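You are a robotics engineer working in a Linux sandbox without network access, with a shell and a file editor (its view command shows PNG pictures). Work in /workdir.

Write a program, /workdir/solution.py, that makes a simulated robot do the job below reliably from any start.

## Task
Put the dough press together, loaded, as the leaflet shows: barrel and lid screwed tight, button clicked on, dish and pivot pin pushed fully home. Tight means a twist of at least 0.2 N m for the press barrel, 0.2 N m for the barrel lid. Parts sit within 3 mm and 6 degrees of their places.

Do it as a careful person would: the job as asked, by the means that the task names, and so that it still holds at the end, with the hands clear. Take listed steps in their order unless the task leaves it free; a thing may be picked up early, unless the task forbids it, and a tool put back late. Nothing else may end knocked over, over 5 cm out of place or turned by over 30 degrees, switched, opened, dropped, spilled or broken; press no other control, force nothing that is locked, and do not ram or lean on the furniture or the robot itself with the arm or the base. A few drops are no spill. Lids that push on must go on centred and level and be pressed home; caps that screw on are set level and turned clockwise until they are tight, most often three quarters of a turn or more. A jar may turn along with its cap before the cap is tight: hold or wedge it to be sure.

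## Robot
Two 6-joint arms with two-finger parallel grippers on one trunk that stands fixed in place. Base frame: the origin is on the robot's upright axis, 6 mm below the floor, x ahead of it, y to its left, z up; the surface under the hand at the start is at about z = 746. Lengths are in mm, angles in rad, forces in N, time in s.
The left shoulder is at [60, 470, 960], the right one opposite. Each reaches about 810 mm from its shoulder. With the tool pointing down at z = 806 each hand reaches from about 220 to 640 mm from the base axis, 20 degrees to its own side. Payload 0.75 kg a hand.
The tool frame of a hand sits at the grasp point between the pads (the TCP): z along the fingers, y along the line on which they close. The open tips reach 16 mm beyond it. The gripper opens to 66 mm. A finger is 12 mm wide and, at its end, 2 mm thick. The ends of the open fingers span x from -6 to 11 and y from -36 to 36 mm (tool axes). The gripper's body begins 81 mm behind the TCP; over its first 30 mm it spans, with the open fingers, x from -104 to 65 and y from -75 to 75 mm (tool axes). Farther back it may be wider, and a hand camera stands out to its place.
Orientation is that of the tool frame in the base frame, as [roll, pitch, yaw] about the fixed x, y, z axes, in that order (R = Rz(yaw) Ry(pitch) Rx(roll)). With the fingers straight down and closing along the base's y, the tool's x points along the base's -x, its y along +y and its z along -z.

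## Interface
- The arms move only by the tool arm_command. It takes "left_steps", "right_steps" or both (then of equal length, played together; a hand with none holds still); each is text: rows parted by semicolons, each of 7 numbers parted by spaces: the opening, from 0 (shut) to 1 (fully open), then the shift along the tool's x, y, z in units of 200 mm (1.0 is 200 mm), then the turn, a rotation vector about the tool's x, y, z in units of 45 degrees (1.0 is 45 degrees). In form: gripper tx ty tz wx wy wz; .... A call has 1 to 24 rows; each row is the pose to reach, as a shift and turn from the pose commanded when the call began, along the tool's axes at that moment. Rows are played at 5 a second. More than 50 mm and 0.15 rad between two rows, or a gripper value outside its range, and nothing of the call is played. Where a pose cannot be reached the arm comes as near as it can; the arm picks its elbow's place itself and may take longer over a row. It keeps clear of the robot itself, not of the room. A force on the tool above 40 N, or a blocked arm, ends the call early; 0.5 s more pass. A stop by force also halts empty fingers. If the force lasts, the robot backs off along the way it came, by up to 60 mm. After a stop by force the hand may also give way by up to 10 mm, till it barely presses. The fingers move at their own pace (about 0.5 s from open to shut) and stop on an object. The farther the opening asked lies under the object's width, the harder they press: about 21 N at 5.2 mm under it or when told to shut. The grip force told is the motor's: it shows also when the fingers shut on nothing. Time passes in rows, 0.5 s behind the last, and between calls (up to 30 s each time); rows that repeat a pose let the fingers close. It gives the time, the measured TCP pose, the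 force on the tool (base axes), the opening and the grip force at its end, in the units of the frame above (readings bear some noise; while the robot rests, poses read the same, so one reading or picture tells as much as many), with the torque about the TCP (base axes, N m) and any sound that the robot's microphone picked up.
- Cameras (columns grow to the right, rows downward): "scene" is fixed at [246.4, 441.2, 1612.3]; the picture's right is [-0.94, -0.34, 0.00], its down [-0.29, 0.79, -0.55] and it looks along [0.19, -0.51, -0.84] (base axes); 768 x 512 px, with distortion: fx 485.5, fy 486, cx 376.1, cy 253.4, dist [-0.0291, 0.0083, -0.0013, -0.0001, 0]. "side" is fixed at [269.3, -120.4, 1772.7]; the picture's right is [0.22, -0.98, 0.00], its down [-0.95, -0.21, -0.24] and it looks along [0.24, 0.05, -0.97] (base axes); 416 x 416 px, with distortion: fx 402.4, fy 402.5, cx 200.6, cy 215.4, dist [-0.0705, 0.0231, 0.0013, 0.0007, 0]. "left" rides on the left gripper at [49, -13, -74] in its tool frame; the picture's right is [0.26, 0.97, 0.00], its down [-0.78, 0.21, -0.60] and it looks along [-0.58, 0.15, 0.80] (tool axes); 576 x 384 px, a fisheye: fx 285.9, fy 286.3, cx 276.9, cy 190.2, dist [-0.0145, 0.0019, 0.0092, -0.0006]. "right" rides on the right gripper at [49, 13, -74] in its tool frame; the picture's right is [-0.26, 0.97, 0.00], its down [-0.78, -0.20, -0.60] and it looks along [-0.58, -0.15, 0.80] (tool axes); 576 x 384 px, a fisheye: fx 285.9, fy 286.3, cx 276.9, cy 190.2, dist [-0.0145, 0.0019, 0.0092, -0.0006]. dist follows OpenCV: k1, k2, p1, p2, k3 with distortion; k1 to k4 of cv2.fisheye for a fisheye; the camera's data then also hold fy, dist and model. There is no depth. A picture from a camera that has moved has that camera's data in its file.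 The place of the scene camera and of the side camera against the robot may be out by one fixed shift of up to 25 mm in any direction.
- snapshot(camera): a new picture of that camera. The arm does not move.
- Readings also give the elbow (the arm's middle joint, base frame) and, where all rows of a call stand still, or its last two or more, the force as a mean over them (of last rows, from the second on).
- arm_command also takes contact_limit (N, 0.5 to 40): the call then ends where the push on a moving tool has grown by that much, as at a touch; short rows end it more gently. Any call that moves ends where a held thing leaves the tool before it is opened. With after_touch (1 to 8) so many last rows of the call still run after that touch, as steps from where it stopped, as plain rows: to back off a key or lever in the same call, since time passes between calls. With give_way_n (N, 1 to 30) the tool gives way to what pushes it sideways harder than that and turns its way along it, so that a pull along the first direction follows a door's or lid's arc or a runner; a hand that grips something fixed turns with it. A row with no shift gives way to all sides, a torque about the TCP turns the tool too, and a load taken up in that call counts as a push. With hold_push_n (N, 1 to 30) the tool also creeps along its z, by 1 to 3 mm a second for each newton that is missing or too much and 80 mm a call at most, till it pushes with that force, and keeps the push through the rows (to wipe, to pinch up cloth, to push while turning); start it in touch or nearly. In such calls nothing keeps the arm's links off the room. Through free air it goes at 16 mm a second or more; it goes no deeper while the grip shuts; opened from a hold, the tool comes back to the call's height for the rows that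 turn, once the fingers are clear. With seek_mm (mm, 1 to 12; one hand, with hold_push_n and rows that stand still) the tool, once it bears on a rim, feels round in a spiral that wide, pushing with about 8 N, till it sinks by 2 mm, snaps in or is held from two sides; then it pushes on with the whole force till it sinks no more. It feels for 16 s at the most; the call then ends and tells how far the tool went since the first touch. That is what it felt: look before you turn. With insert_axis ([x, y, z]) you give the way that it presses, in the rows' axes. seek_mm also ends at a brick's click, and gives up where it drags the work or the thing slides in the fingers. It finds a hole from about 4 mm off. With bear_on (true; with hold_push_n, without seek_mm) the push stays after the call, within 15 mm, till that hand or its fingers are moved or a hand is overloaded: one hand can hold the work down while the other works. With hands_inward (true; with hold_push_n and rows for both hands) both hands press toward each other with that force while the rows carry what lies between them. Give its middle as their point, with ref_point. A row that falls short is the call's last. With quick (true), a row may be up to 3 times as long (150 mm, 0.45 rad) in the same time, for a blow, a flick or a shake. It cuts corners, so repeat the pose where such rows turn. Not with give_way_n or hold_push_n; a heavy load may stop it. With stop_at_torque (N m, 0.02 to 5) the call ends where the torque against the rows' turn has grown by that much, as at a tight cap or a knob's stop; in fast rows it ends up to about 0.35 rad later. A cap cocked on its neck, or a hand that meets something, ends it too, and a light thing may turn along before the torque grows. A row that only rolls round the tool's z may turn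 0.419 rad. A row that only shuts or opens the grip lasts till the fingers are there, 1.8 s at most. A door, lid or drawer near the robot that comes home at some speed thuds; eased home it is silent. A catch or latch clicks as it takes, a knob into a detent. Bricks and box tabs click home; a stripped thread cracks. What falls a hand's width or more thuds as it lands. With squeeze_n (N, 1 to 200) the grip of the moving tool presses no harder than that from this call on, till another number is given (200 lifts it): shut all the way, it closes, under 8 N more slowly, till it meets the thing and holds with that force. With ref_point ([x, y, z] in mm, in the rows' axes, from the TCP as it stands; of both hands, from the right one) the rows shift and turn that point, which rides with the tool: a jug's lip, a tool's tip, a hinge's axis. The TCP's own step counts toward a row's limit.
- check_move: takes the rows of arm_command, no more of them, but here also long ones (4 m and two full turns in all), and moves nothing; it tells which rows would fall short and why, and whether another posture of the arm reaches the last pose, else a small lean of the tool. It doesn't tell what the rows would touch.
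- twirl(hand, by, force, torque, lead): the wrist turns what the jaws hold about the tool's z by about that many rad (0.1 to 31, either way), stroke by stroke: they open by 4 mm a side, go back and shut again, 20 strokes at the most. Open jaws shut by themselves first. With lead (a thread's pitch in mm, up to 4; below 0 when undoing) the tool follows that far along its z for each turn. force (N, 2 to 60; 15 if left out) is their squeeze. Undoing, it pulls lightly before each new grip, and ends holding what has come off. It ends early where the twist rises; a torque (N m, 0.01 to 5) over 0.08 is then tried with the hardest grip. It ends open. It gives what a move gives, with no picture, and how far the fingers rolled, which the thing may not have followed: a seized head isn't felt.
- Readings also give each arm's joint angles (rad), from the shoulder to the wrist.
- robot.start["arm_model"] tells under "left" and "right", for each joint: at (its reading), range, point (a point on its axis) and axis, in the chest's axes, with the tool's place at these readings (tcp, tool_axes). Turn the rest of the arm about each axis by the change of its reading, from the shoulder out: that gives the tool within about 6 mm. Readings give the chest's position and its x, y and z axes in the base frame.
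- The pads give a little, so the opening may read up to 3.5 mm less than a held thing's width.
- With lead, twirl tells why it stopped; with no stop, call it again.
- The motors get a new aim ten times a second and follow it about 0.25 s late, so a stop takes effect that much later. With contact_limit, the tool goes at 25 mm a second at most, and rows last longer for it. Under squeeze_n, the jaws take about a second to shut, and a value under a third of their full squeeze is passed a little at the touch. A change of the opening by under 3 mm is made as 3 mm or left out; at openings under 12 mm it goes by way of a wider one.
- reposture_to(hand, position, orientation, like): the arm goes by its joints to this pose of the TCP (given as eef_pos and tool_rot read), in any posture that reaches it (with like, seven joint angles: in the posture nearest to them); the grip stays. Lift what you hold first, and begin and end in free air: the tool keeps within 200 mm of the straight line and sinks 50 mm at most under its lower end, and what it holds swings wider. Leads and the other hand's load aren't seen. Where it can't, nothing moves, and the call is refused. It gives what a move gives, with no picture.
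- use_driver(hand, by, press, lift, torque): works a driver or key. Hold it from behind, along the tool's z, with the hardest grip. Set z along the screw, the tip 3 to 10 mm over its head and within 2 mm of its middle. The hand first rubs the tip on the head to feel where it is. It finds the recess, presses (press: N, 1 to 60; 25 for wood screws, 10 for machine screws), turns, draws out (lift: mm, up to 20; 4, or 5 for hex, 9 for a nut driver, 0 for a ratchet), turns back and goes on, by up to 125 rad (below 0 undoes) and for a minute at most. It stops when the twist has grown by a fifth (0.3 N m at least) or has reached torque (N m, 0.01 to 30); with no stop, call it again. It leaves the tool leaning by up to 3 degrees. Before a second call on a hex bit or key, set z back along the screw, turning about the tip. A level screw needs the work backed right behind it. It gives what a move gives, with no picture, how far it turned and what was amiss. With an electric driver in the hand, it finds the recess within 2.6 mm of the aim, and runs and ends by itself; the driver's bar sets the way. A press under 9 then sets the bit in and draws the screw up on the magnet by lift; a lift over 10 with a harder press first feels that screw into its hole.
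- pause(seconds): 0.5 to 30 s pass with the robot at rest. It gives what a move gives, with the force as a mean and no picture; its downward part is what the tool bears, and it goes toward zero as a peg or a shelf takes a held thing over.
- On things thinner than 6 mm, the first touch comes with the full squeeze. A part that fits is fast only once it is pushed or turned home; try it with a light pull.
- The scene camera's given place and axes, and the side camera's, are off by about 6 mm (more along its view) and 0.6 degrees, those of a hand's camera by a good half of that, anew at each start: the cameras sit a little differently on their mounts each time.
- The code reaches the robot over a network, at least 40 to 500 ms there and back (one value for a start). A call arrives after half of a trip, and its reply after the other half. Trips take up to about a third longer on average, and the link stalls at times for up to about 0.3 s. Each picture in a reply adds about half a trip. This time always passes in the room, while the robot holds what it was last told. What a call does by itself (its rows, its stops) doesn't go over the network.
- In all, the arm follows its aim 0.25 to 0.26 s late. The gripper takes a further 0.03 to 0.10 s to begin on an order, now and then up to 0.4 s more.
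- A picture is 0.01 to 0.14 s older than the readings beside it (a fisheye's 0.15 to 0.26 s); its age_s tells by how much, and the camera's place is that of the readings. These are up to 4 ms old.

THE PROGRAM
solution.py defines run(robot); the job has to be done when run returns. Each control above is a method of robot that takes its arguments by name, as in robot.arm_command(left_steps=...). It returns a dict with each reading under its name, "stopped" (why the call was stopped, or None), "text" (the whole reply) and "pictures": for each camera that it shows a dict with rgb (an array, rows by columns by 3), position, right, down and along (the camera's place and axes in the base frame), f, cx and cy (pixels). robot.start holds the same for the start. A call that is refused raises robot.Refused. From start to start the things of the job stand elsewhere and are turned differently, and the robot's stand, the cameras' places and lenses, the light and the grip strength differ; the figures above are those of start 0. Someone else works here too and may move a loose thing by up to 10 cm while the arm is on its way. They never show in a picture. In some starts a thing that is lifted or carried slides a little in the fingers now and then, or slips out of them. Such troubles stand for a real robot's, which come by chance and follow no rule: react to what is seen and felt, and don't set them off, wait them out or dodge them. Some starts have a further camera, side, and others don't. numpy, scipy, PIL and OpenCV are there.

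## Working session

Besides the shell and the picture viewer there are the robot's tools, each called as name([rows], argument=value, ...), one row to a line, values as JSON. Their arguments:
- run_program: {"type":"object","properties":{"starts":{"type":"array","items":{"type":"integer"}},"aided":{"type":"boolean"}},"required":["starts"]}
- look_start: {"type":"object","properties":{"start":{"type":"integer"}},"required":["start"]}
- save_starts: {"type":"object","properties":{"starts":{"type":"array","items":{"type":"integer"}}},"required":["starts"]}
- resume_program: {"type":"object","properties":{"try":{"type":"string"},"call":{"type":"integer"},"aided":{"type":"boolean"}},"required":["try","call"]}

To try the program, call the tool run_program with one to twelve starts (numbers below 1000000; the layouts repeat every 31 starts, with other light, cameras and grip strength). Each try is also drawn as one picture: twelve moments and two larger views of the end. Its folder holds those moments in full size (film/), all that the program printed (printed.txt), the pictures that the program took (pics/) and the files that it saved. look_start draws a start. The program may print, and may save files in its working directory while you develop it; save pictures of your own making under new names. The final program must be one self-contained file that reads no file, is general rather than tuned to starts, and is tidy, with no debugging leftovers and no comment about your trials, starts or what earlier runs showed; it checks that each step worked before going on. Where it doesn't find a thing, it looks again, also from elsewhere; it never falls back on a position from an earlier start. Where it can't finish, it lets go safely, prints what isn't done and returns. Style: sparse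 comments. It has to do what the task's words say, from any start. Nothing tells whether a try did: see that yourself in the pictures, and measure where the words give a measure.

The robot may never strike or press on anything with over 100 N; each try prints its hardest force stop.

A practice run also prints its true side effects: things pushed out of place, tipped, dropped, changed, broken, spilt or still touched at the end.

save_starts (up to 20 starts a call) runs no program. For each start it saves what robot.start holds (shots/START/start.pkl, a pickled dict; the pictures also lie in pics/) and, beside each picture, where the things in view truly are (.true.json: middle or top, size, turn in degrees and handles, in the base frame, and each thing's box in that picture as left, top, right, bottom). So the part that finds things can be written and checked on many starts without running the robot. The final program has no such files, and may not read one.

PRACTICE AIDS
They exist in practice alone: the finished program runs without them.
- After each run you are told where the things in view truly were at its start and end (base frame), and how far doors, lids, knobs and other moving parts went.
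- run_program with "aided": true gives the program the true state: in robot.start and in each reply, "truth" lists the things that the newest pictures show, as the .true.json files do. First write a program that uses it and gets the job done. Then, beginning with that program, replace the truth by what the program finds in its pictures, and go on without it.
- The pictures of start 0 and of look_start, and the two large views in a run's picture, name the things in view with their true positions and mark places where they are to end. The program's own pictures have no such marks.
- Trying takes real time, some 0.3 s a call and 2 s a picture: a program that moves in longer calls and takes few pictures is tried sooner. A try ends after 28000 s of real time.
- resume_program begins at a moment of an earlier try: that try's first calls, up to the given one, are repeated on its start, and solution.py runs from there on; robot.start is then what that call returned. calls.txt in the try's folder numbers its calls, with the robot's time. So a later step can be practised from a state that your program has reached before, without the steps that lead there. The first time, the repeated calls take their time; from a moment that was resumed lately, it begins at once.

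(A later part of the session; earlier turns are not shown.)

```bash
cd /workdir; cat src/k_steps.py
```

```text
# ---------------------------------------------------------------- fitting a part to the press

SEATS = {DISH: shift(0, -23.6, 16.1), DIE: shift(z=65.3), BARREL: shift(z=100), DOUGH: shift(z=80), PLUNGER: shift(z=120.5),
         LID: shift(z=131.7), BUTTON: shift(z=169.3), LEVER: PIVOT @ inv(LEVER_HOLE), PIN: PIVOT @ rz(np.pi / 2) @ shift(-5)}
# Offsets from the seat, in the stand's frame: where the part is brought to, where it meets the press, where it is let go.
WAYS = {thing: np.outer(heights, UP) for thing, heights in (
    (DIE, (34, 4, 0)), (BARREL, (48, 18, 4)), (DOUGH, (88, 58, 36)), (PLUNGER, (48, 18, 0)), (LID, (76, 46, 5)),
    (BUTTON, (39, 9, 0)))}
WAYS[DISH] = np.array([(0, -78, 38), (0, -66, 3), (0, -18, -2)])
WAYS[LEVER] = np.array([(-36, 0, 30), (-22, 0, 6), (0, 0, 6)])
WAYS[PIN] = np.array([(0, -55, 20), (0, -34, 0), (0, 0, 0)])
POKES = {DISH: pinches((0, -62, 11), (90, 270), TILTS[:3]), BUTTON: pinches((0, 0, 21), range(0, 360, 15), TILTS[:2]),
         PIN: pinches((-32, 0, 0), [0], TILTS[1:6])}
INWARD, CLEAR = np.array([0., 1., 0.]), 65 * UP
MIDWAY = np.array([320, 0])


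def seating(bench, thing):
    """Gives a function of arm and grasp that tells the cost and the tool pose of seating the part; and the least cost."""
    ends = [end for end in (np.eye(4), FLIP) if end[2, 2] not in bench.wrong_ends[-1:]] if thing is BARREL else [np.eye(4)]
    seats, way = np.concatenate([bench.stand @ SEATS[thing] @ end @ thing.twins for end in ends]), WAYS[thing] @ bench.stand[:3, :3].T
    known = {(arm, id(grasp)): best_tool(bench, arm, thing, grasp, seats, way) for arm, grasp in itertools.product(bench.arms, thing.grasps)}
    return lambda arm, grasp: known[arm, id(grasp)], min(map(first, known.values()))


def handy(bench, thing):
    """What a spot on the table should be like to bring the part from there to its seat, at once or after a new grip."""
    def onward(arm, grasp):
        extra = min(seated(arm, other)[0] + 5 * (other is not grasp) for other in thing.grasps) - least
        return 2 * extra if extra < 10 else np.inf

    seated, least = seating(bench, thing)
    return [(LANE, bench.stand)] * (DISH not in bench.fitted), MIDWAY + bench.whim, onward if least < np.inf else None


def put_by(bench, arm):
    set_down(bench, arm, find_spot(bench, arm.held, [(0, arm, carrying(arm, np.eye(4)))], *handy(bench, arm.held))[1])


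def fetch(bench, thing):
    """Picks the part up with a grasp that suits its seat, if need be by way of a better place on the table.

    Gives the arm, and the seat turned as suits that arm.
    """
    seated, least = seating(bench, thing)
    for patience in (4, 8, 16, 99, 99):
        takes = grips(bench, thing, bench.loose[thing])
        cost, *take = min(((cost + 2 * seated(*take[:2])[0], *take) for cost, *take in takes), key=first, default=[np.inf])
        if cost < 2 * least + patience:
            arm, grasp, _ = take
            note('FETCH', thing.name, arm.side, 'tilt', deg(np.arctan2(grasp[2, 0], -grasp[2, 2])), 'cost', cost, 'seat', seated(arm, grasp)[0], least)  #D
            pick(bench, thing, *take)
            return arm, inv(bench.stand) @ seated(arm, grasp)[1] @ inv(grasp)
        try:
            if takes:
                set_aside(bench, thing, *handy(bench, thing))
            else:
                draw_nearer(bench, thing)
        except Blocked:
            if cost == np.inf or thing not in bench.loose:
                raise
    raise Blocked(f'no way to bring the {thing.name} to its place')


def sight(bench, arm):
    """Measures the held part and the press in one picture; gives the stand's pose as this arm must take it here."""
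    view = View(bench, arm)
    if arm.held:
        view.find_held()
    for spread in ((1.5, 1.5, 1.5, .35, .35, .35), (6, 6, 2, .4, .4, 4)):
        fit = view.find_press(spread)
        if fit.score > .5:
            return fit.world
    raise Trouble('the stand is not where it was')


def line_up(bench, arm, seat):
    """Brings the held part to rest just short of where it meets the press; gives the tool pose that would seat it."""
    start, entry, end = WAYS[arm.held]
    back = unit(entry - end)
    bench.travel(arm, carrying(arm, bench.stand @ moved(seat, start)))
    arm.haven = carrying(arm, bench.stand @ moved(seat, entry + 14 * back))
    arm.glide(arm.haven, 6, .6)
    for gap in (9, 4):
        stand = sight(bench, arm)
        arm.glide(carrying(arm, stand @ moved(seat, entry + gap * back)), 2, .6)
    arm.glide(carrying(arm, stand @ moved(seat, entry + 2 * back)), 2, .6)
    tell(arm.held)  #D
    return carrying(arm, stand @ seat)


def slide_in(bench, arm, seat, way, slack, *feeding):
    """Feeds the held part in sideways; gives the tool pose that seats it, wherever the stand has been pushed to by then."""
    if not feed(arm, moved(line_up(bench, arm, seat), WAYS[arm.held][2]), way, *feeding):
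        raise Trouble(f'the {arm.held.name} does not go in')
    view = View(bench, arm)
    fit = max((view.find_press((spread, spread, 2, .4, .4, spread / 2)) for spread in (2, 10)), key=lambda fit: fit.merit)
    tool = carrying(arm, fit.world @ seat)
    note('DEPTH', arm.held.name, (tool - arm.tool())[:3, 3] @ way, fit.score)  #D
    if fit.score < .5 or (tool - arm.tool())[:3, 3] @ way > slack:
        raise Trouble(f'the stand gave way to the {arm.held.name}')
    return tool


def press_home(arm, way, firmness, most, push=0):
    """Pushes on till the tool stays firmness mm behind its aim."""
    start = arm.tool(arm.aim)
    for depth in np.arange(2.5, most, 2.5):
        aim = moved(start, way * depth)
        if arm.solve(aim) is None or -arm.glide(aim, 2, push=way * push) @ way > firmness:
            break


@contextlib.contextmanager
def poking(bench, thing, way, short):
    """Sets an arm's fingertips before a part that is up to short mm from its seat, and takes them away afterwards."""
    offsets = np.array([30 * UP, 0 * UP, 8 * way]) - (short + 8) * way
    cost, arm, touch = min(((best_tool(bench, arm, thing, touch, [bench.stand @ SEATS[thing]], offsets @ bench.stand[:3, :3].T)[0], arm, touch)
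                            for arm, touch in itertools.product(bench.arms, POKES[thing])), key=first)
    if cost == np.inf:
        raise Blocked(f'the {thing.name} is out of reach')
    arm.opening, touch = OPEN / 2, SEATS[thing] @ touch
    bench.travel(arm, bench.stand @ moved(touch, offsets[0]))
    stand, arm.opening = sight(bench, arm), thing.width / 3
    for offset in (offsets[1] + 12 * UP, offsets[1], -3 * way):
        arm.glide(stand @ moved(touch, offset), 4, .3)
    yield arm
    arm.glide(stand @ moved(touch, -8 * way), 4)
    arm.glide(arm.haven, 10, .3)


def inspect(bench, thing, spread, tilts=(50, 40, 30)):
    """Looks at a fitted part from beside the column; gives its pose in the stand's frame."""
    def askew(arm, azimuth):
        return abs(np.cos(arm.bearing(bench.stand[:, 3]) + rad(azimuth) - heading(bench.stand))) + abs(azimuth) / 100

    def seen(view, stand, wider=1):
        fit = view.find(thing.shape, view.camera @ stand @ seat, np.multiply(spread, wider), frame(seat.T, thing.middle), [thing])
        return fit.score, inv(stand) @ fit.pose, view, stand

    seat, sides = bench.fitted[thing], sorted(itertools.product(bench.arms, (0, -20, 20, -40, 40)), key=lambda side: askew(*side))
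    views = (view for tilt in tilts for arm, azimuth in sides
             for view in views_of(bench, place(bench.stand @ seat, thing.middle), [(azimuth, tilt, 200)], [arm]))
    finds = []
    for view in itertools.islice(views, 3):
        stand = view.find(STAND.shape, bench.stand, (4, 4, 2, .4, .4, 4), shift(20, 0, 60), [STAND])
        if stand.score > .55:
            bench.calibration.disturb(2, .03)
            bench.calibration.update(view.arm, stand)
            finds.append(seen(view, stand.pose))
            if finds[-1][0] > .65:
                break
    if not finds:
        raise Trouble('the stand is not where it was')
    score, pose, *_ = max(finds, key=first)
    note('SEEN', thing.name, place(pose - seat, thing.middle), deg(untwist(pose @ inv(seat))[3:]), score); tell(thing, STAND)  #D
    if score < .45:
        unfit(bench, thing, max((seen(*find[2:], wider=4) for find in finds), key=first)[1])
    return pose


def offset_seen(bench, thing, *looks):
    return place(inspect(bench, thing, *looks) - bench.fitted[thing], thing.middle)


def unfit(bench, thing, pose):
    bench.loose[thing] = bench.stand @ pose
    note('UNFIT', place(pose, thing.middle), deg(untwist(pose @ inv(bench.fitted[thing]))[3:]))  #D
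    del bench.fitted[thing]
    raise Trouble(f'the {thing.name} is not in its place')


def let_go(bench, arm, seat, way=None):
    thing = arm.held
    bench.fitted[thing] = seat @ rz(heading(arm.grasp @ arm.hold) if thing is DIE else 0)
    release(arm, thing.opening, way)
    tell(thing)  #D


def lower(bench, thing, *depths):
    """Sets a round part down along the press's axis, unless it is there already."""
    if thing not in bench.fitted:
        arm, seat = fetch(bench, thing)
        if not feed(arm, line_up(bench, arm, seat), -UP, 0 * UP, *depths) and thing is not DIE:
            raise Trouble(f'the {thing.name} does not go in')
        let_go(bench, arm, seat, CLEAR)


def screwing(bench, height):
    """The cost, the arm and the tool's pose in the stand's frame halfway through a stroke."""
    options = [(arm, aimed(UP * height, rad(azimuth), 0)) for arm in bench.arms for azimuth in (0, 180)]
    return min(((strain(arm, bench.stand @ moved(rz(rad([40, -40, 0])) @ tool, np.outer([0, 0, 30], UP))).max(), arm, tool)
                for arm, tool in options), key=first)


def tighten(arm):
    """Raises the twist little by little; tells whether it became high or stayed so."""
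    twists = []
    for least in (-1, 0, .1, .15, .2, .2, .2):
        arm.send([arm.order + np.eye(6)[5] * .03] * 2)
        twists.append(arm.torque)
        if not least < arm.torque < .45:
            break
    note('TIGHTEN', np.array(twists), arm.width)  #D
    return arm.torque >= .45 or min(twists[-3:]) > .32


def rise_of(bench, thing):
    return offset_seen(bench, thing, (1, 1, 5, 1, 1, .1))[2]


def screw(bench, thing):
    """Turns a part clockwise, in strokes that keep the fingers off the column; tells whether it came tight."""
    seat, rise = bench.fitted[thing], np.clip(rise_of(bench, thing), 0, 9)
    _, arm, middle = screwing(bench, place(seat, thing.points)[:, 2].max() + 7)
    arm.opening = OPEN
    bench.travel(arm, bench.stand @ shift(z=rise + 30) @ middle)
    arm.glide(bench.stand @ shift(z=rise + 22) @ middle, 5, .4)
    try:
        bench.fitted[thing] = moved(seat, rise * UP)
        start, tight = sight(bench, arm) @ rz(rad(40)) @ middle, False
    finally:
        bench.fitted[thing] = seat
    arm.glide(shift(z=rise + 10) @ start, 12, .4)
    for stroke in range(15):
        arm.settle(shift(z=max(rise - stroke / 2, 0)) @ start, 14)
        arm.grip(0)
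        if not thing.fills(arm.width):
            raise Trouble(f'the grip missed the {thing.name}')
        try:
            arm.follow([arm.aim + np.eye(6)[5] * rad(angle) for angle in range(4, 73, 4)], stop_at_torque=.24)
            note('stroke', arm.torque, arm.width)  #D
            tight = arm.torque > .2 and tighten(arm)
        except Stopped:
            tight = tighten(arm)
        tell(thing, STAND)  #D
        if tight:
            break
        arm.relax()
        arm.grip(OPEN)
        arm.recover()
    release(arm, OPEN, CLEAR)
    if tight and rise_of(bench, thing) > 1.5:
        raise Trouble(f'the {thing.name} is not screwed home')
    return tight


# ---------------------------------------------------------------- the steps of the leaflet

def dish_is_home(bench, within):
    return abs(offset_seen(bench, DISH, (2, 6, 1, .5, .5, 2), (15, 28, 5, 40))[1:]).max() < within


def slide_dish_in(bench):
    if DISH not in bench.fitted:
        arm, seat = fetch(bench, DISH)
        tool = line_up(bench, arm, seat)
        for offset in ((0, -54, -2), WAYS[DISH][2]):
            arm.glide(moved(tool, bench.stand[:3, :3] @ offset), 4)
        let_go(bench, arm, seat)
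    for firmness in (4, 7, 10):
        with poking(bench, DISH, INWARD, 22) as arm:
            press_home(arm, bench.stand[:3, 1], firmness, 2 * firmness + 8)
        if dish_is_home(bench, 1.3):
            return
    raise Trouble('the dish does not go home')


def seat_die(bench):
    lower(bench, DIE, 1.5, 2)
    offset = offset_seen(bench, DIE, (1.5, 1.5, 2, 1.5, 1.5, 20), (12, 22, 2))
    if norm(offset) > 2.5:
        unfit(bench, DIE, moved(bench.fitted[DIE], offset))


def screw_barrel_on(bench):
    """Only one end takes the thread; where the barrel slides right down or turns freely, it is turned over."""
    for _ in range(3):
        if BARREL not in bench.fitted:
            arm, seat = fetch(bench, BARREL)
            tool, foot = line_up(bench, arm, seat), -38 * seat[2, 2] * UP
            if not feed(arm, tool, -UP, foot, 2.5, 12):
                raise Trouble('the barrel does not go on')
            if (arm.tool() - tool)[2, 3] < 3 and len(bench.wrong_ends) != 1 and feed(arm, arm.haven, UP, foot, 6):
                bench.wrong_ends.append(np.sign(seat[2, 2]))
                put_by(bench, arm)
                continue
            let_go(bench, arm, seat)
        if screw(bench, BARREL):
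            return
        seat = bench.fitted.pop(BARREL)
        bench.loose[BARREL] = bench.stand @ seat
        bench.wrong_ends.append(np.sign(seat[2, 2]))
    raise Trouble('the barrel does not come tight')


def load_dough(bench):
    """The roll is let go halfway in, since the fingers do not fit into the barrel."""
    lower(bench, DOUGH, 41, 48, 4.5)
    inspect(bench, DOUGH, (2, 2, 3, 1, 1, .1), (-5, 6, 16))


def insert_plunger(bench):
    lower(bench, PLUNGER, 4, 7)
    offset = offset_seen(bench, PLUNGER, (1, 1, 8, 2, 2, .1))
    if offset[2] > 8:
        unfit(bench, PLUNGER, moved(bench.fitted[PLUNGER], offset))


def screw_lid_on(bench):
    lower(bench, LID, 7.5, 9)
    if not screw(bench, LID):
        raise Trouble('the lid does not come tight')


def click_button_on(bench):
    """The push goes through the dough, which bears a brief one without a dent."""
    def clicked():
        return any('snap' in arm.heard for arm in bench.arms)

    lower(bench, BUTTON, 4, 5.5)
    inspect(bench, BUTTON, (1.5, 1.5, 3, 2, 2, .1))
    with poking(bench, BUTTON, -UP, 5) as arm:
        for depth, rows in ((32, 1), (39, 1), (46, 1), (46, 2), (46, 3)):
            if not clicked():
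                arm.jab(-depth * UP, rows)
                note('JAB', depth, arm.heard); tell(PLUNGER)  #D
    if not clicked():
        raise Trouble('the button does not click')


def rolling(bench, pose):
    """The cost, half the turn and the grip with which the lever can be twisted by its round rod."""
    rods = pinches((-46, 0, 0), (0, 180), TILTS, -2)
    return min(((cost + best_tool(bench, arm, LEVER, grasp, [pose @ roll @ roll])[0], roll, arm, grasp, tool) for roll in rx(rad([-34, 34]))
                for cost, arm, grasp, tool in grips(bench, LEVER, pose, [roll.T @ rod for rod in rods])
                if arm.line(tool, pose @ roll @ roll @ grasp, 8)), key=first, default=[np.inf])


def roll_lever_over(bench, arm):
    """Lays the held lever down where there is room, and stands it on a narrow face."""
    spots = (spot for spot in free_spots(bench, LEVER, [], MIDWAY + bench.whim)
             if best_tool(bench, arm, LEVER, inv(arm.hold), [spot])[0] < 8 and rolling(bench, spot)[0] < 12)
    spot = min(itertools.islice(spots, 6), key=lambda spot: rolling(bench, spot)[0], default=None)
    if spot is None:
        raise Blocked('the lever cannot be rolled over')
    _, roll, roller, grasp, tool = rolling(bench, spot)
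    set_down(bench, arm, spot)
    take_hold(bench, LEVER, roller, grasp, tool)
    for turn in (roll, roll @ roll):
        roller.glide(shift(z=3) @ bench.loose[LEVER] @ turn @ grasp)
    release(roller, 24)


def fetch_lever(bench):
    for _ in range(3):
        arm, seat = fetch(bench, LEVER)
        if not holds_lever_flat(arm):
            return arm, seat
        roll_lever_over(bench, arm)
    raise Trouble('the lever lies on its side')


def lay_lever_in(bench):
    if LEVER not in bench.fitted:
        (arm, seat), way = fetch_lever(bench), bench.stand[:3, 0]
        tool = slide_in(bench, arm, seat, way, 12, (96, 0, 0), 4, 8, 3.6)
        for along in range(3, 15, 2):
            if -arm.glide(moved(tool, along * way + 4 * UP), 2) @ way > 1.5:
                break
            tell(LEVER)  #D
        for more, height in ((.5, 2), (.5, 0), (-.5, -3)):
            arm.glide(moved(tool, (along + more) * way + height * UP), 2)
            tell(LEVER)  #D
        let_go(bench, arm, seat)
    pose = inspect(bench, LEVER, (3, .7, 2, .3, 2, 1))
    if norm((pose @ LEVER_HOLE - PIVOT)[::2, 3]) > 2.5:
        unfit(bench, LEVER, pose)


def push_pin_home(bench):
    way = bench.stand[:3, 1]
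    if PIN not in bench.fitted:
        arm, seat = fetch(bench, PIN)
        slide_in(bench, arm, seat, way, 18, (25, 0, 0), 1, 3, 4.5, 5)
        let_go(bench, arm, seat, 20 * UP - 20 * way)
    for briskness in (0, 18, 26):
        short = -offset_seen(bench, PIN, (1, 6, .8, 2, .1, 4), (5, 18, 30))[1]
        if short < 1:
            return
        with poking(bench, PIN, INWARD, short) as arm:
            if briskness:
                arm.jab(way * briskness, 3)
            else:
                press_home(arm, way, 4, 8, 12)
    raise Trouble('the pin does not go home')


def check_dish(bench):
    """The work on the press can shake the dish out a little."""
    if DISH not in bench.fitted or not dish_is_home(bench, 1.7):
        slide_dish_in(bench)
```

```bash
cd /workdir; cat src/m_run.py src/ia_survey.py src/f_calibration.py; sed -n 275,296p runs/070_start134/calls.txt | cut -c1-400
```

```text
# ---------------------------------------------------------------- the whole job

STEPS = {'placing the stand': place_stand, 'the dish': slide_dish_in, 'the die': seat_die, 'the barrel': screw_barrel_on,
         'the dough': load_dough, 'the plunger': insert_plunger, 'the lid': screw_lid_on, 'the button': click_button_on,
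         'the lever': lay_lever_in, 'the pin': push_pin_home, 'the last look at the dish': check_dish}


def wake(bench):
    for arm in bench.arms[::-1]:
        arm.restart(arm.solve(aimed((340, -440 * arm.sign, bench.table + 315), 0, 0)))
        find_mount(arm, [arm.picture, View(bench, arm).picture])


def take_stock(bench):
    """Measures the stand with both arms, seeking it anew where it has gone, and then finds the loose things."""
    for _ in range(4):
        if all(measure_stand(bench, [arm], 2 if bench.ground else 5) for arm in bench.arms):
            return look_around(bench)
        bench.calibration.disturb(25, .2, find_stand(bench) @ inv(bench.stand))
    raise Trouble('the stand cannot be measured')


def fallen(bench, thing, pose):
    return moved(pose, UP * (bench.table - place(pose, thing.points)[:, 2].min()))


def back_off(bench):
    """Brings the hands into free air, and puts down what they carry."""
    for arm in bench.arms:
        if arm.held and not arm.held.fills(arm.width):
            bench.loose[arm.held] = fallen(bench, arm.held, arm.tool() @ arm.hold)
            arm.held, arm.burden = None, 0
        if not arm.held and arm.opening == 0 and arm.width > 4:
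            arm.relax()
            arm.grip(min(OPEN, arm.width + 18))
        if arm.haven is not None:
            arm.glide(arm.haven, 6)
    for arm in bench.arms:
        if arm.held:
            put_by(bench, arm)


def lay_down(bench, arm):
    """Lowers what the hand still holds straight down till it rests, and lets go."""
    tool = arm.tool()
    with contextlib.suppress(Trouble):
        for depth in np.arange(5, tool[2, 3] - bench.table, 5):
            if arm.glide(shift(z=-depth) @ tool)[2] > 5:
                break
    release(arm, arm.held.opening)


def attempt(bench, step, fresh):
    for left in range(6)[::-1]:
        try:
            if fresh:
                back_off(bench)
                take_stock(bench)
            return step(bench)
        except Exception as trouble:
            note('TROUBLE', repr(trouble), where(trouble))  #D
            fresh = True
            if not left:
                raise


def run(robot):
    bench, left = Bench(robot), list(STEPS)
    try:
        wake(bench)
        while left:
            note('=====', left[0])  #D
            attempt(bench, STEPS[left[0]], bench.ground is None)
            left.pop(0)
    except Exception as trouble:
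        print(f'Gave up because {trouble}. Not done: {", ".join(left)}.')
        with contextlib.suppress(Trouble, robot.Refused):
            back_off(bench)
    for arm in bench.arms:
        with contextlib.suppress(Trouble, robot.Refused):
            if arm.held:
                lay_down(bench, arm)
            bench.park(arm)
# ---------------------------------------------------------------- finding things on the table

def disc(tint, radius, z):
    return Rim(tint, (radius, radius), radius, z)


# What each thing shows from above as it lies on the table, in the order in which they are sought.
MARKS = {STAND: [Placed(Rim('red', (82.5, 70), 1, 10), shift(22.5, -5))],
         LEAFLET: [Wire('white', (0, -210, 0), (0, 210, 0), (-1, 0, 0)),
                   *(Wire('white', (.36 * z, 210 * side, z), (.36 * z + 12, 210 * side, z), (0, side, 0))
                     for side in (-1, 1) for z in (5, 16, 50, 100))],
         BARREL: [Rim('gold', (38 + more, 28 + more), 6 + more, 28) for more in (0, 5, 10)], LID: [disc('gold', 29, 12)],
         DOUGH: [disc('green', 23, 25)],
         LEVER: [Placed(Rim('red', (60, 8), 1, 10), shift(36)), Placed(disc('black', 15, 12), shift(-81.5))],
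         CRADLE: [Placed(Rim('wood', (30, 25), 1, 4), shift(-2))],
         DISH: [Rim('white', (29, 58), 9, 16), Rim('white', (23, 52), 4, 16, -1)], DIE: [disc('dotted', 19.5, 14)],
         PLUNGER: [disc('white', 24.7, 5)], BUTTON: [disc('black', 15, 8)], PIN: [Placed(disc('black', 11, 10), shift(-17))]}
HEADINGS = rz(rad(np.arange(0, 360, 5)))


class Survey:
    """Edges from several views, laid on level planes over the table, where the things' marks can be matched."""
    PITCH = 2.5
    GRID = np.stack(np.mgrid[150:800:PITCH, -520:580:PITCH, :1], -1)[:, :, 0]

    def __init__(self, views, table, covers=()):
        self.views, self.table, self.fields, self.weights = views, table, {}, []
        for view in views:
            back = inv(view.camera)
            rays = place(back, self.GRID[::4, ::4] + UP * (table + 10))
            blockers = view.hand + [(shape, back @ pose) for shape, pose in covers]
            shown = view.picture.inside(view.picture.project(rays))
            shown[shown] = ~hidden(rays[shown], blockers, -2)
            self.weights.append(cv2.resize(shown * (350 / norm(rays, axis=-1)) ** 3, self.GRID.shape[1::-1]))

    def field(self, kind, height):
        """The mean outward direction of the tint's edges, as complex numbers."""
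        if (kind, height) not in self.fields:
            total, points = 0, self.GRID + UP * (self.table + height)
            for view, weight in zip(self.views, self.weights):
                pixels = view.picture.project(place(inv(view.camera), points)).astype(np.float32)
                tint = cv2.remap(view.picture.tint(kind), pixels, None, cv2.INTER_LINEAR, borderMode=cv2.BORDER_REPLICATE)
                slope = np.stack(np.gradient(cv2.GaussianBlur(tint, (0, 0), 1)), -1) @ [-1, -1j]
                total = total + weight * slope / (abs(slope) + .05)
            self.fields[kind, height] = total / (sum(self.weights) + .3)
        return self.fields[kind, height]

    def match(self, marks):
        total, count = 0, 0
        for mark in marks:
            points, _, away = (np.concatenate(column) for column in zip(*mark.edges(UP, self.PITCH)))
            cells = (points[:, :2] / self.PITCH).round().astype(int)
            pattern = np.zeros(2 * abs(cells).max(0) + 1, np.complex64)
            np.add.at(pattern, tuple((abs(cells).max(0) - cells).T), away[:, :2] @ [1, -1j])
            total, count = total + fftconvolve(self.field(mark.tint, points[0, 2]), pattern, 'same').real, count + len(points)
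        return total / count

    def proposals(self, thing, spins, allowed, count):
        """The likeliest places on the table."""
        scores = np.array([self.match(placed(MARKS[thing], spin)) for spin in spins])
        best = scores.max(0) * allowed
        for _ in range(count):
            i, j = np.unravel_index(best.argmax(), best.shape)
            yield shift(*self.GRID[i, j] + UP * self.table) @ spins[scores[:, i, j].argmax()]
            best[norm(self.GRID - self.GRID[i, j], axis=-1) < 25] = -1

    def judge(self, thing, pose):
        """Fits the thing in the views that show the pose best; gives their joint merit and score, and the pose found."""
        def showing(view):
            seen = inv(view.camera) @ pose
            return Outline(view.picture, thing.shape, seen, view.blockers([thing]), 8).share ** 2 / norm(seen[:3, 3])

        best, *others = sorted(self.views, key=showing, reverse=True)[:3]
        fits = [find_near(best, thing, pose, 7)]
        fits += [find_near(view, thing, fits[0].world, 2, thing is DIE) for view in others]
        return *np.average([(fit.merit, fit.score) for fit in fits], 0, [1 + len(fit.outline.points) for fit in fits]), fits[0].world


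def footprint_gap(thing, pose, points):
    """How far the points lie from the thing, seen from above."""
    planes = ConvexHull(place(pose, thing.points)[:, :2]).equations
    return (points[..., :2] @ planes[:, :2].T + planes[:, 2]).max(-1)


def find_stand(bench):
    """Seeks the stand from high above, wherever it may be."""
    for (x, y, azimuth), arm in itertools.product(((300, 150, 35), (330, 300, 35), (330, 300, 0), (270, 250, 70)), bench.arms):
        bench.travel(arm, aimed((x, -arm.sign * y, bench.table + 295), arm.sign * rad(azimuth), rad(5)))
        view, middle = View(bench, arm), MARKS[STAND][0].at
        fit = max((view.find(bench.press, pose @ middle @ spin @ inv(middle), (10, 10, 15, 3, 3, 5), middle, list(bench.poses()))
                   for pose in Survey([view], bench.table).proposals(STAND, HEADINGS[:36], True, 2) for spin in SPINS[::6]),
                  key=lambda fit: fit.merit)
        if fit.score > .65 and fit.count > 400:
            return fit.world
    raise Trouble('the stand is not to be seen')


def candidates(bench, survey, thing):
    """Poses in which the thing may lie, away from the things that are known."""
    allowed = np.min([footprint_gap(*each, survey.GRID) for each in bench.poses([SAUCER] * (thing is DOUGH)).items()], 0) > 6
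    spins = SPINS[:1] if thing.spins_at(thing.rests[0]) else {LEVER: HEADINGS, PIN: SPINS[::2], CRADLE: SPINS[:6]}.get(thing, HEADINGS[:36:2])
    rests = {CRADLE: SPINS[::6], DOUGH: [ON_SAUCER]}.get(thing, thing.rests[:2])
    return [pose @ rest for pose in survey.proposals(thing, spins, allowed, 4 - len(rests) // 2) for rest in rests]


def look_closely(bench, thing, pose):
    arms = sorted(bench.arms, key=lambda arm: norm(arm.shoulder - pose[:3, 3]))
    gazes = [(azimuth, tilt, distance) for distance in (180, 240) for tilt in (5, 20, 35) for azimuth in (0, -30, 30)]
    for view in itertools.islice(views_of(bench, place(pose, thing.middle), gazes, arms), 2):
        fit = find_near(view, thing, pose, 7)
        if fit.score > .6 and fit.count > 25:
            return fit.world


def locate(bench, survey, thing):
    """Checks the thing's last known place, else seeks it; a doubtful find gets a closer look."""
    known = bench.loose.pop(thing, bench.loose[CRADLE] @ IN_CRADLE if thing is PIN else None)
    finds = [] if known is None else [survey.judge(thing, known)]
    if not finds or finds[0][1] < .7:
        finds += [survey.judge(thing, pose) for pose in candidates(bench, survey, thing)]
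    for merit, score, pose in sorted(finds, key=first, reverse=True)[:4]:
        note('LOCATE', thing.name, pose[:2, 3], 'merit', merit, 'score', score, 'others', np.sort([f[0] for f in finds if norm(f[2] - pose) > 12])[::-1][:2])  #D
        if score < .7:
            pose = look_closely(bench, thing, pose)
        if pose is not None:
            turned = thing is BARREL and known is not None and pose[:3, 2] @ known[:3, 2] < 0
            bench.loose[thing] = pose @ FLIP if turned else pose
            return
    raise Trouble(f'the {thing.name} is not to be seen')


def look_around(bench):
    """Finds every loose thing, each time from other viewpoints, and the part of the table that is known to bear things."""
    views, bench.whim = [], next(bench.whims)
    for arm in sorted(bench.arms, key=lambda arm: -arm.q[0] * arm.sign):
        for x, y, tilt in ((560, 0, 18), (320, 0, 0), (320, 170, -5), (560, 170, 8), (560, 340, 8), (320, 340, -5)):
            point = np.array([x + bench.whim[0], -arm.sign * (y + bench.whim[1]), bench.table])
            views.append(view_from(bench, arm, gazing(arm, point, -deg(arm.bearing(point)) * y / 400, tilt, 360)))
    survey = Survey([view for view in views if view], bench.table, [(bench.press, bench.stand)])
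    if LEAFLET not in bench.loose:
        behind = survey.GRID[..., 0] > max(bench.stand[0, 3] + 40, 480)
        bench.loose[LEAFLET], = survey.proposals(LEAFLET, rz(rad(np.arange(-24, 24, 1.5))), behind, 1)
    for thing in MARKS:
        if thing not in (STAND, LEAFLET, *bench.fitted):
            locate(bench, survey, thing)
        if thing is DOUGH and SAUCER not in bench.loose:
            bench.loose[SAUCER] = bench.loose[DOUGH] @ inv(ON_SAUCER)
    if bench.ground is None:
        bench.ground = ground_of(bench)


def ground_of(bench):
    axes = rz(heading(bench.loose[LEAFLET]))
    points = np.concatenate([place(inv(axes) @ pose, thing.points) for thing, pose in bench.poses().items()])
    return Placed(Box('none', *zip(points.min(0)[:2], points.max(0)[:2]), (-9999, 9999)), axes)
# ---------------------------------------------------------------- calibration

def find_mount(arm, pictures):
    """Places the hand camera against the open fingers, whose edges show in its pictures."""
    guess = Guess(finger_edges(arm.width), inv(arm.mount), (3, 3, 6, .4, .4, .4), arm.mount)
    fit = max((Fit(picture, guess, shift(z=z) @ guess.pose, ((45, 30), (30, 15), (22, 11), (12, 5)) + FINE)
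               for picture in pictures for z in (0, -7, 7)), key=lambda fit: fit.score)
    if fit.score > .6:
        arm.mount = inv(fit.pose)


class Calibration:
    """A Kalman filter over both arms' errors and the stand's x, y, z and heading."""

    def __init__(self, arms, stand):
        one_arm = np.r_[2, 2, 2, 5, 5, 5, .1, .2, 1.5, 1.5, 1.5, 1, 1.5, .4, .4, .4]
        self.arms, self.state = arms, np.r_[np.zeros(32), stand[:3, 3], 100 * heading(stand)]
        self.covariance = np.diag(np.r_[one_arm, one_arm, 25, 25, 15, 10] ** 2)

    def stand(self, state=None):
        x, y, z, yaw = (self.state if state is None else state)[32:]
        return shift(x, y, z) @ rz(yaw / 100)

    def disturb(self, spread, turn, motion=np.eye(4)):
        moved = motion @ self.stand()
        self.state[[32, 33, 35]] = moved[0, 3], moved[1, 3], 100 * heading(moved)
        self.covariance[[32, 33, 35], [32, 33, 35]] += spread ** 2, spread ** 2, (100 * turn) ** 2

    def update(self, arm, fit):
        """Takes in the stand's pose as the arm's camera sees it now, unless that is far too unlikely."""
        own = np.arange(16) + 16 * self.arms.index(arm)
        used, seen = np.r_[own, 32:36], inv(fit.pose)
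        eye = shift(*seen[:3, 3])

        def miss(state):
            return untwist(seen @ inv(arm.tool(errors=state[own]) @ arm.mount) @ self.stand(state)) / TWIST_UNITS

        carry = np.array([untwist(eye @ twist(d * TWIST_UNITS * .01) @ inv(eye)) * 100 / TWIST_UNITS for d in np.eye(6)]).T
        noise = 6 * inv(fit.info + np.eye(6) * 1e-4) + carry @ np.diag([.6, .6, .6, .15, .15, .15]) ** 2 @ carry.T
        state = self.state
        for _ in range(3):
            here, slope = miss(state), np.zeros((6, 36))
            for i in used:
                slope[:, i] = (miss(state + np.eye(36)[i] * .01) - here) * 100
            weight = inv(slope @ self.covariance @ slope.T + noise)
            surprise = slope @ (state - self.state) - here
            gain = self.covariance @ slope.T @ weight
            state = self.state + gain @ surprise
        self.surprise = surprise @ weight @ surprise  #D
        if surprise @ weight @ surprise > 150:
            return False
        self.state, self.covariance = state, (np.eye(36) - gain @ slope) @ self.covariance
        for i, each in enumerate(self.arms):
            each.errors = state[16 * i:16 * i + 16]
        return True
275 531.0 s arm_command
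276 532.3 s arm_command
277 534.0 s arm_command
278 535.5 s arm_command
279 536.6 s arm_command
280 538.0 s arm_command
281 539.1 s arm_command
282 540.2 s arm_command
283 542.2 s arm_command
284 544.8 s reposture_to
285 546.7 s arm_command
286 547.8 s arm_command
287 550.5 s reposture_to
288 552.6 s arm_command
289 553.7 s arm_command
290 556.3 s reposture_to
291 558.5 s arm_command
292 559.6 s arm_command
293 562.1 s reposture_to
294 566.8 s arm_command
295 567.9 s arm_command
296 568.9 s reposture_to
```

```bash
cd /workdir; cat src/h_bench.py; cat tools/L.py | head -60; cat src/y_debug.py dev/t_run.py
```

```text
# ---------------------------------------------------------------- the workplace and moving about in it

TABLE = 746.
PLATFORM = Box('none', (-300, 179), (-700, 700), (0, 838))


def easing(q, towards):
    """Two short steps that start or end a swing gently."""
    step = (towards - q) * min(.4, .1 / (abs(towards - q) * [2, 2, 2, 1, 1, .5] + 1e-6).max())
    return [q + step / 3, q + step]


class Bench:
    """Where things are: loose ones in the base frame, fitted ones in the stand's.

    The whim shifts viewpoints and parking spots, so that a new attempt differs from the last.
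    """

    def __init__(self, robot):
        self.robot, self.loose, self.fitted, self.ground, self.wrong_ends = robot, {}, {}, None, []
        self.arms = self.left, self.right = [Arm(robot, side) for side in ('left', 'right')]
        self.left.partner, self.right.partner = self.right, self.left
        self.calibration = Calibration(self.arms, shift(2000, 0, TABLE))
        self.whims, self.whim = itertools.cycle([(0, 0), (-30, -30), (20, 50), (-50, 70), (40, -60)]), (0, 0)

    @property
    def stand(self):
        return self.calibration.stand()

    @property
    def table(self):
        return self.calibration.state[34]

    @property
    def press(self):
        """The stand's shape with the large parts that are fitted to it."""
        return STAND.shape + [solid for thing in (BARREL, LID) if thing in self.fitted for solid in placed(thing.shape, self.fitted[thing])]

    def poses(self, without=()):
        stand = self.stand
        poses = {STAND: stand, **self.loose, **{thing: stand @ pose for thing, pose in self.fitted.items()}}
        return {thing: pose for thing, pose in poses.items() if thing not in without}

    def supposing(self, stand, without=()):
        """A copy for planning, with the stand elsewhere."""
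        other = copy.copy(self)
        other.calibration, other.loose = Calibration(self.arms, stand), self.poses([STAND, *self.fitted, *without])
        return other

    def clearance(self, arm, q, opening, poses, touched=(), floor=None, tips=True):
        """The least gap between the arm and the things; the fingers may come close to the touched ones."""
        if q is None:
            return -np.inf
        tool, chain = arm.tool(q), arm.links(q)
        fingers, palm = place(tool, finger_points(opening, tips)), place(tool, PALM_POINTS)
        as_read = place(chain[-1], np.r_[finger_points(opening), PALM_POINTS])
        forearm = np.linspace(chain[2][:3, 3], chain[3][:3, 3], 10)
        gaps = [palm[:, 2].min() - self.table - 12, PLATFORM.gap(as_read).min() - 1, norm((as_read - arm.shoulder)[:, :2], axis=1).min() - 55]
        if floor is not None:
            if arm.held:
                fingers = np.r_[fingers, place(tool @ arm.hold, arm.held.points)]
                gaps.append(PLATFORM.gap(fingers).min())
            gaps.append(fingers[:, 2].min() - self.table - floor)
        for thing, pose in poses.items():
            gaps.append(thing.gap(pose, palm if thing in touched else np.r_[palm, fingers], 30))
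            if thing.radius > 90:
                gaps.append(thing.gap(pose, forearm, 70) - 35)
        return min(gaps)

    def route(self, arm, goal, margin):
        """Joint vectors to pass on the way to the goal, as low as keeps clear of everything; None if there is no way."""
        poses = {**self.poses(), HAND: arm.partner.tool()}

        def room(q):
            return self.clearance(arm, q, max(arm.width, arm.opening), poses, floor=15)

        def raised(q, up, back, side):
            return np.clip(q + [side, -up - back, 1.7 * back, 0, up - .7 * back, 0], np.r_[LOWEST[:4], .25, -3], HIGHEST)

        need = min(margin, room(arm.q) - 1.5, room(goal) - 1.5)
        lifts = [(0, 0, 0), (.1, 0, 0), (.2, 0, 0), (.35, 0, 0), (.1, .3, 0), (.3, .3, 0), (.5, .2, 0)]
        lifts += [(up, back, side) for up, back in ((.03, 0), (.12, .1), (.25, .2), (.45, .05)) for side in (-.15, .15)]
        starts, ends = ([raised(q, *lift) for lift in lifts] for q in (arm.q, goal))

        def free(a, b):
            samples = np.linspace(a, b, 2 + int(abs(b - a) @ [40, 40, 25, 14, 14, 8]))
            return all(room(q) > need for start in range(4) for q in samples[start::4])

        leave, arrive = functools.cache(lambda i: free(arm.q, starts[i])), functools.cache(lambda i: free(ends[i], goal))
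        for i, j in sorted(itertools.product(range(len(lifts)), repeat=2), key=lambda pair: np.abs([lifts[k] for k in pair]).sum()):
            if leave(i) and arrive(j) and free(starts[i], ends[j]):
                return [starts[i]] * (i > 0) + [ends[j]] * (j > 0) + [goal]
        return None

    def travel(self, arm, pose, alone=True):
        goal = arm.reach(pose)
        if alone:
            self.park(arm.partner)
        arm.recover()
        way = self.route(arm, goal, 14) or self.route(arm, goal, 6)
        if not way:
            arm.stops.append(pose)
            raise Blocked(f'no free way for the {arm.side} arm')
        off, on = easing(arm.q, way[0]), easing(goal, ([arm.q] + way)[-2])
        arm.free, arm.haven = True, None
        arm.follow(off + [q for q in way[:-1] for _ in range(2)] + on[::-1] + [goal], learn=.2)
        arm.haven = pose
        note('travel', arm.side, pose[:3, 3], 'q', goal, 'vias', len(way) - 1, 'miss', arm.tool()[:3, 3] - pose[:3, 3], 'w', arm.width, sound(arm.reply))  #D

    def park(self, arm):
        """Swings the arm out to its own side."""
        if arm.q[0] * arm.sign > .25:
            self.travel(arm, aimed((380, -440 * arm.sign, self.table + 230), 0, rad(10)), alone=False)
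import os; os.environ['OMP_NUM_THREADS']=os.environ['OPENBLAS_NUM_THREADS']='1'
import sys,pickle,glob,json,time; sys.path[:0]=['/workdir/tools']
import build as _b
_s=_b.build(); open('/tmp/_lib.py','w').write(_s); exec(compile(_s,'/tmp/_lib.py','exec'),globals())
from mont import mont
from lay import truth
np.set_printoptions(precision=2,suppress=True,linewidth=170)
def snaps(run): return [l for l in pickle.load(open(glob.glob(f'/workdir/runs/{run}*')[0]+'/log.pkl','rb')) if l[0]=='snap']
def rpose(r,h): return frame(Rotation.from_euler('xyz',r[h+'_tool_rot']).as_matrix(),r[h+'_eef_pos'])
def draw(pic,fits,sc=3,box=None,size=None,flip=True):
    fits=fits if isinstance(fits,list) else [fits]
    U=np.concatenate([(f.outline if hasattr(f,'outline') else f).pixels for f in fits]+[np.zeros((0,2))])
    if box is None: box=(*np.maximum(U.min(0)-10,0),*np.minimum(U.max(0)+10,pic.size)) if len(U) else (0,0,*pic.size)
    if size: sc=size/max(box[2]-box[0],box[3]-box[1])
    im=cv2.resize((255*(pic.data['rgb'][:,:,::-1]/255.)**.7).astype(np.uint8),None,fx=sc,fy=sc,interpolation=cv2.INTER_CUBIC)
    for f in fits:
        o=f.outline if hasattr(f,'outline') else f
        for j,(u,kd) in enumerate(zip(o.pixels,o.kind)):
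            good=hasattr(f,'miss') and len(f.miss)==len(o.pixels) and abs(f.miss[j])<1.2 and f.trust[j]>.08
            cv2.circle(im,tuple(int(v) for v in (u+.5)*sc*16-8),16,((0,255,0) if kd!='crease' else (255,255,0)) if good else (255,0,255),-1,cv2.LINE_AA,4)
    b=(np.array(box)*sc).astype(int); im=im[b[1]:b[3],b[0]:b[2]]
    return (im[::-1,::-1] if flip else im).copy()
def bundle(make,par,views,free,rounds=6,R=3,sig=.8,spread=(10,10,10,5,5,5),step=3.1,quiet=False):
    """views: dict(p=Picture,T=pose in cam,T0=prior,b=blockers,kw=extra args of make,g=group id sharing a pose correction)"""
    Pr=np.diag(1/(np.array(spread,float)*[1,1,1,1.75,1.75,1.75])**2); m=len(free)
    for v in views: v.setdefault('T0',v['T'])
    for it in range(rounds):
        H=np.eye(m)*.5; g=np.zeros(m); G={}; tot=[]
        for i,v in enumerate(views):
            kw=v.get('kw',{}); p,T=v['p'],v['T']; sh=make(par,**kw); S=Outline(p,sh,T,v.get('b',()),step)
            if len(S.points)<5: continue
            pos,w=S.candidates(p,R); eye=inv(T)[:3,3]
            f=lambda T,P:((p.project(place(T,P))-S.pixels)*S.normal).sum(1)
            A=np.array([(f(T@twist(d*TWIST_UNITS*1e-3),S.points)-f(T@twist(-d*TWIST_UNITS*1e-3),S.points))/2e-3 for d in np.eye(6)]).T; B=[]
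            for k in free:
                P2=np.concatenate([e[0] for s in make({**par,k:par[k]+1e-4},**kw) for e in s.edges(eye,step)])
                B.append(f(T,P2[S.keep])/1e-4 if len(P2)==len(S.keep) else np.zeros(len(A)))
            B=np.array(B).T; B[np.abs(B)>60]=0
            q=w/(1+(pos/sig)**2)**2; r=pos[np.arange(len(q)),q.argmax(1)]; q=q.max(1); tot.append(((abs(r)<1.2)&(q>.08)).mean()); q=q/sig**2
            e=G.setdefault(v.get('g',i),dict(aa=Pr.copy(),ab=0,ar=-Pr@(untwist(inv(v['T0'])@T)/TWIST_UNITS),v=[]))
            e['aa']+=A.T@(A*q[:,None]); e['ab']+=A.T@(B*q[:,None]); e['ar']+=A.T@(q*r); e['v'].append(v)
            H+=B.T@(B*q[:,None]); g+=B.T@(q*r)
        for e in G.values(): e['i']=inv(e['aa']); H-=e['ab'].T@e['i']@e['ab']; g-=e['ab'].T@e['i']@e['ar']
        d=np.linalg.solve(H,g)
        for k,x in zip(free,d): par[k]+=x
        for e in G.values():
            for v in e['v']: v['T']=v['T']@twist(e['i']@(e['ar']-e['ab']@d)*TWIST_UNITS)
    if not quiet: print('inl %.2f'%np.mean(tot),' '.join(f'{k}={par[k]:.2f}({s:.2f})' for k,s in zip(free,np.sqrt(np.diag(inv(H))))))
def log(run): return pickle.load(open(glob.glob(f'/workdir/runs/{run}')[0]+'/log.pkl','rb'))
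class FakeRobot:
    def __init__(s,n): s.start=pickle.load(open(f'/workdir/shots/{n}/start.pkl','rb'))
def P(l):
    d=dict(l[3])
    if isinstance(d['rgb'],bytes): d['rgb']=cv2.imdecode(np.frombuffer(d['rgb'],np.uint8),1)
    return Picture(d)
def shots(run): return [l for l in log(run) if l[0]=='snap']
import pickle, time
LOG = []
np.set_printoptions(precision=2, suppress=True, linewidth=200)
OUT = []
MERITS = []
TRUTH = {}


def save_log():
    pictures = [l for l in LOG if l[0] == 'snap']
    for l in pictures:
        if not isinstance(l[3]['rgb'], bytes):
            l[3]['rgb'] = cv2.imencode('.jpg', l[3]['rgb'], [cv2.IMWRITE_JPEG_QUALITY, 97, cv2.IMWRITE_JPEG_SAMPLING_FACTOR, 0x111111])[1].tobytes()
    pickle.dump(LOG, open('log.pkl', 'wb'))


def sound(reply):
    return ' '.join(l for l in reply['text'].split('\n') if not l.startswith(('left', 'right', 'chest', 't:', 'stops so')))


def note(*words):
    if OUT:
        print(CALLS[0], *(f'{w:.2f}' if isinstance(w, float) else w for w in words), file=OUT[0], flush=True)


CALLS = [0]


def where(e):
    import traceback
    return '>'.join(f.name for f in traceback.extract_tb(e.__traceback__)[1:])


class Counting:
    def __init__(self, robot):
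        self.robot, self.start, self.Refused = robot, robot.start, robot.Refused
        self.keep(robot.start)
        OUT.append(open('out.txt', 'w'))

    def keep(self, reply):
        TRUTH.update({t['name']: t for t in reply.get('truth', [])})
        return reply

    def __getattr__(self, name):
        def call(**words):
            CALLS[0] += 1
            return self.keep(getattr(self.robot, name)(**words))
        return call


def record(fit):
    o = fit.outline
    good = (abs(fit.miss) < 1.2) & (fit.trust > .08) if hasattr(fit, 'miss') and len(fit.miss) == len(o.pixels) else np.zeros(len(o.pixels), bool)
    return dict(pixels=o.pixels.astype(np.float32), crease=o.kind == 'crease', good=good, pose=fit.pose, score=fit.score)


NAMES = {STAND: 'dough press stand', DISH: 'catch dish', DIE: 'noodle die', BARREL: 'press barrel', DOUGH: 'dough roll', PLUNGER: 'plunger', LID: 'barrel lid',
         BUTTON: 'thrust button', LEVER: 'press lever', PIN: 'pivot pin', CRADLE: 'pin cradle', SAUCER: 'dough saucer', LEAFLET: 'leaflet'}


def true_poses(truth):
    z = truth['dough press stand']['foot_top_z'][0]
    out = {}
    for thing, name in NAMES.items():
        t = truth.get('pivot pin' if thing is CRADLE else name)
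        if t:
            ground = shift(*t['centre'][:2], z) @ rz(rad(t['yaw']))
            extra = {STAND: shift(-22.5, 5), PIN: rz(np.pi / 2), CRADLE: rz(np.pi / 2), DOUGH: shift(z=5), LEAFLET: rz(np.pi / 2) @ shift(-96)}.get(thing, np.eye(4))
            out[thing] = ground @ extra @ (IN_CRADLE if thing is PIN else thing.rests[0])
    return out


def tell(*things):
    if 'dough press stand' in TRUTH:
        S = true_poses(TRUTH)[STAND]
        for thing in [t for t in things if NAMES[t] in TRUTH]:
            t = TRUTH[NAMES[thing]]
            if thing is STAND:
                note('TRUE stand', S[:3, 3], t['yaw'], 'tilt', t['tilt'])
            else:
                note('TRUE', thing.name, place(inv(S), t['centre']).round(1), 'yaw', round(deg(wrap(rad(t['yaw']) - heading(S)))), 'tilt', t['tilt'], np.array(t['foot_top_z']) - S[2, 3])
import glob as _g
_run, _attempt, _Bench = run, attempt, Bench


def attempt(bench, step, *more):
    _attempt(bench, step, *more)
    bench.left.send([bench.left.order])
    names = lambda d: {t.name: p for t, p in d.items()}
    arms = [{k: v for k, v in vars(a).items() if k not in ('robot', 'reply', 'partner', 'held', 'picture')} for a in bench.arms]
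    rest = {k: v for k, v in vars(bench).items() if k not in ('robot', 'arms', 'left', 'right', 'loose', 'fitted', 'calibration')}
    t = bench.left.reply['t']
    pickle.dump(dict(step=step.__name__, calls=CALLS[0], key=np.r_[bench.left.q, bench.right.q], t=t, arms=arms, loose=names(bench.loose), fitted=names(bench.fitted), rest=rest,
                     state=bench.calibration.state, cov=bench.calibration.covariance) | dict(rest=rest | dict(ground=(bench.ground.solid.ends, bench.ground.at))), open(f'cp_{CALLS[0]}_{step.__name__}.pkl', 'wb'))
    note('CHECKPOINT', step.__name__, t, 'cpu', time.process_time()); save_log()


def run(robot):
    global Bench, wake
    robot = Counting(robot)
    if robot.start['t'] > 1:
        robot.start.setdefault('pictures', {})
        for s in ('left', 'right'):
            robot.start['pictures'][s] = pickle.load(open('/workdir/shots/0/start.pkl', 'rb'))['pictures'][s]
        bench = _Bench(robot); key = np.r_[bench.left.q, bench.right.q]
        cp = min((pickle.load(open(f, 'rb')) for f in _g.glob('/workdir/runs/*/cp_*.pkl') if open(f, 'rb').read(1)), key=lambda c: 100 * abs(c['key'] - key).max() + abs(c['t'] - robot.start['t']))
        note('RESUME', cp['step'], cp['t'], robot.start['t'], abs(cp['key'] - key).max() * 1000)
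        by = {t.name: t for t in NAMES}; CALLS[0] = cp['calls']
        for a, d in zip(bench.arms, cp['arms']):
            vars(a).update(d); a.adrift = True
        cp['rest'].pop('either_end', 0); vars(bench).update(cp['rest']); bench.ground = Placed(Box('none', *bench.ground[0].T), bench.ground[1])
        bench.loose, bench.fitted = ({by[k]: v for k, v in cp[w].items()} for w in ('loose', 'fitted'))
        bench.calibration.state, bench.calibration.covariance = cp['state'], cp['cov']
        Bench, wake = lambda robot: bench, lambda bench: None
        for name in list(STEPS):
            if STEPS.pop(name).__name__ == cp['step']: break
    try:
        _run(robot)
    except Exception as e:
        import traceback; note(traceback.format_exc()); print('FAILED', repr(e))
    if TRUTH:
        robot.snapshot(camera='scene'); note('FINAL'); tell(STAND, *SEATS)
    save_log()
```

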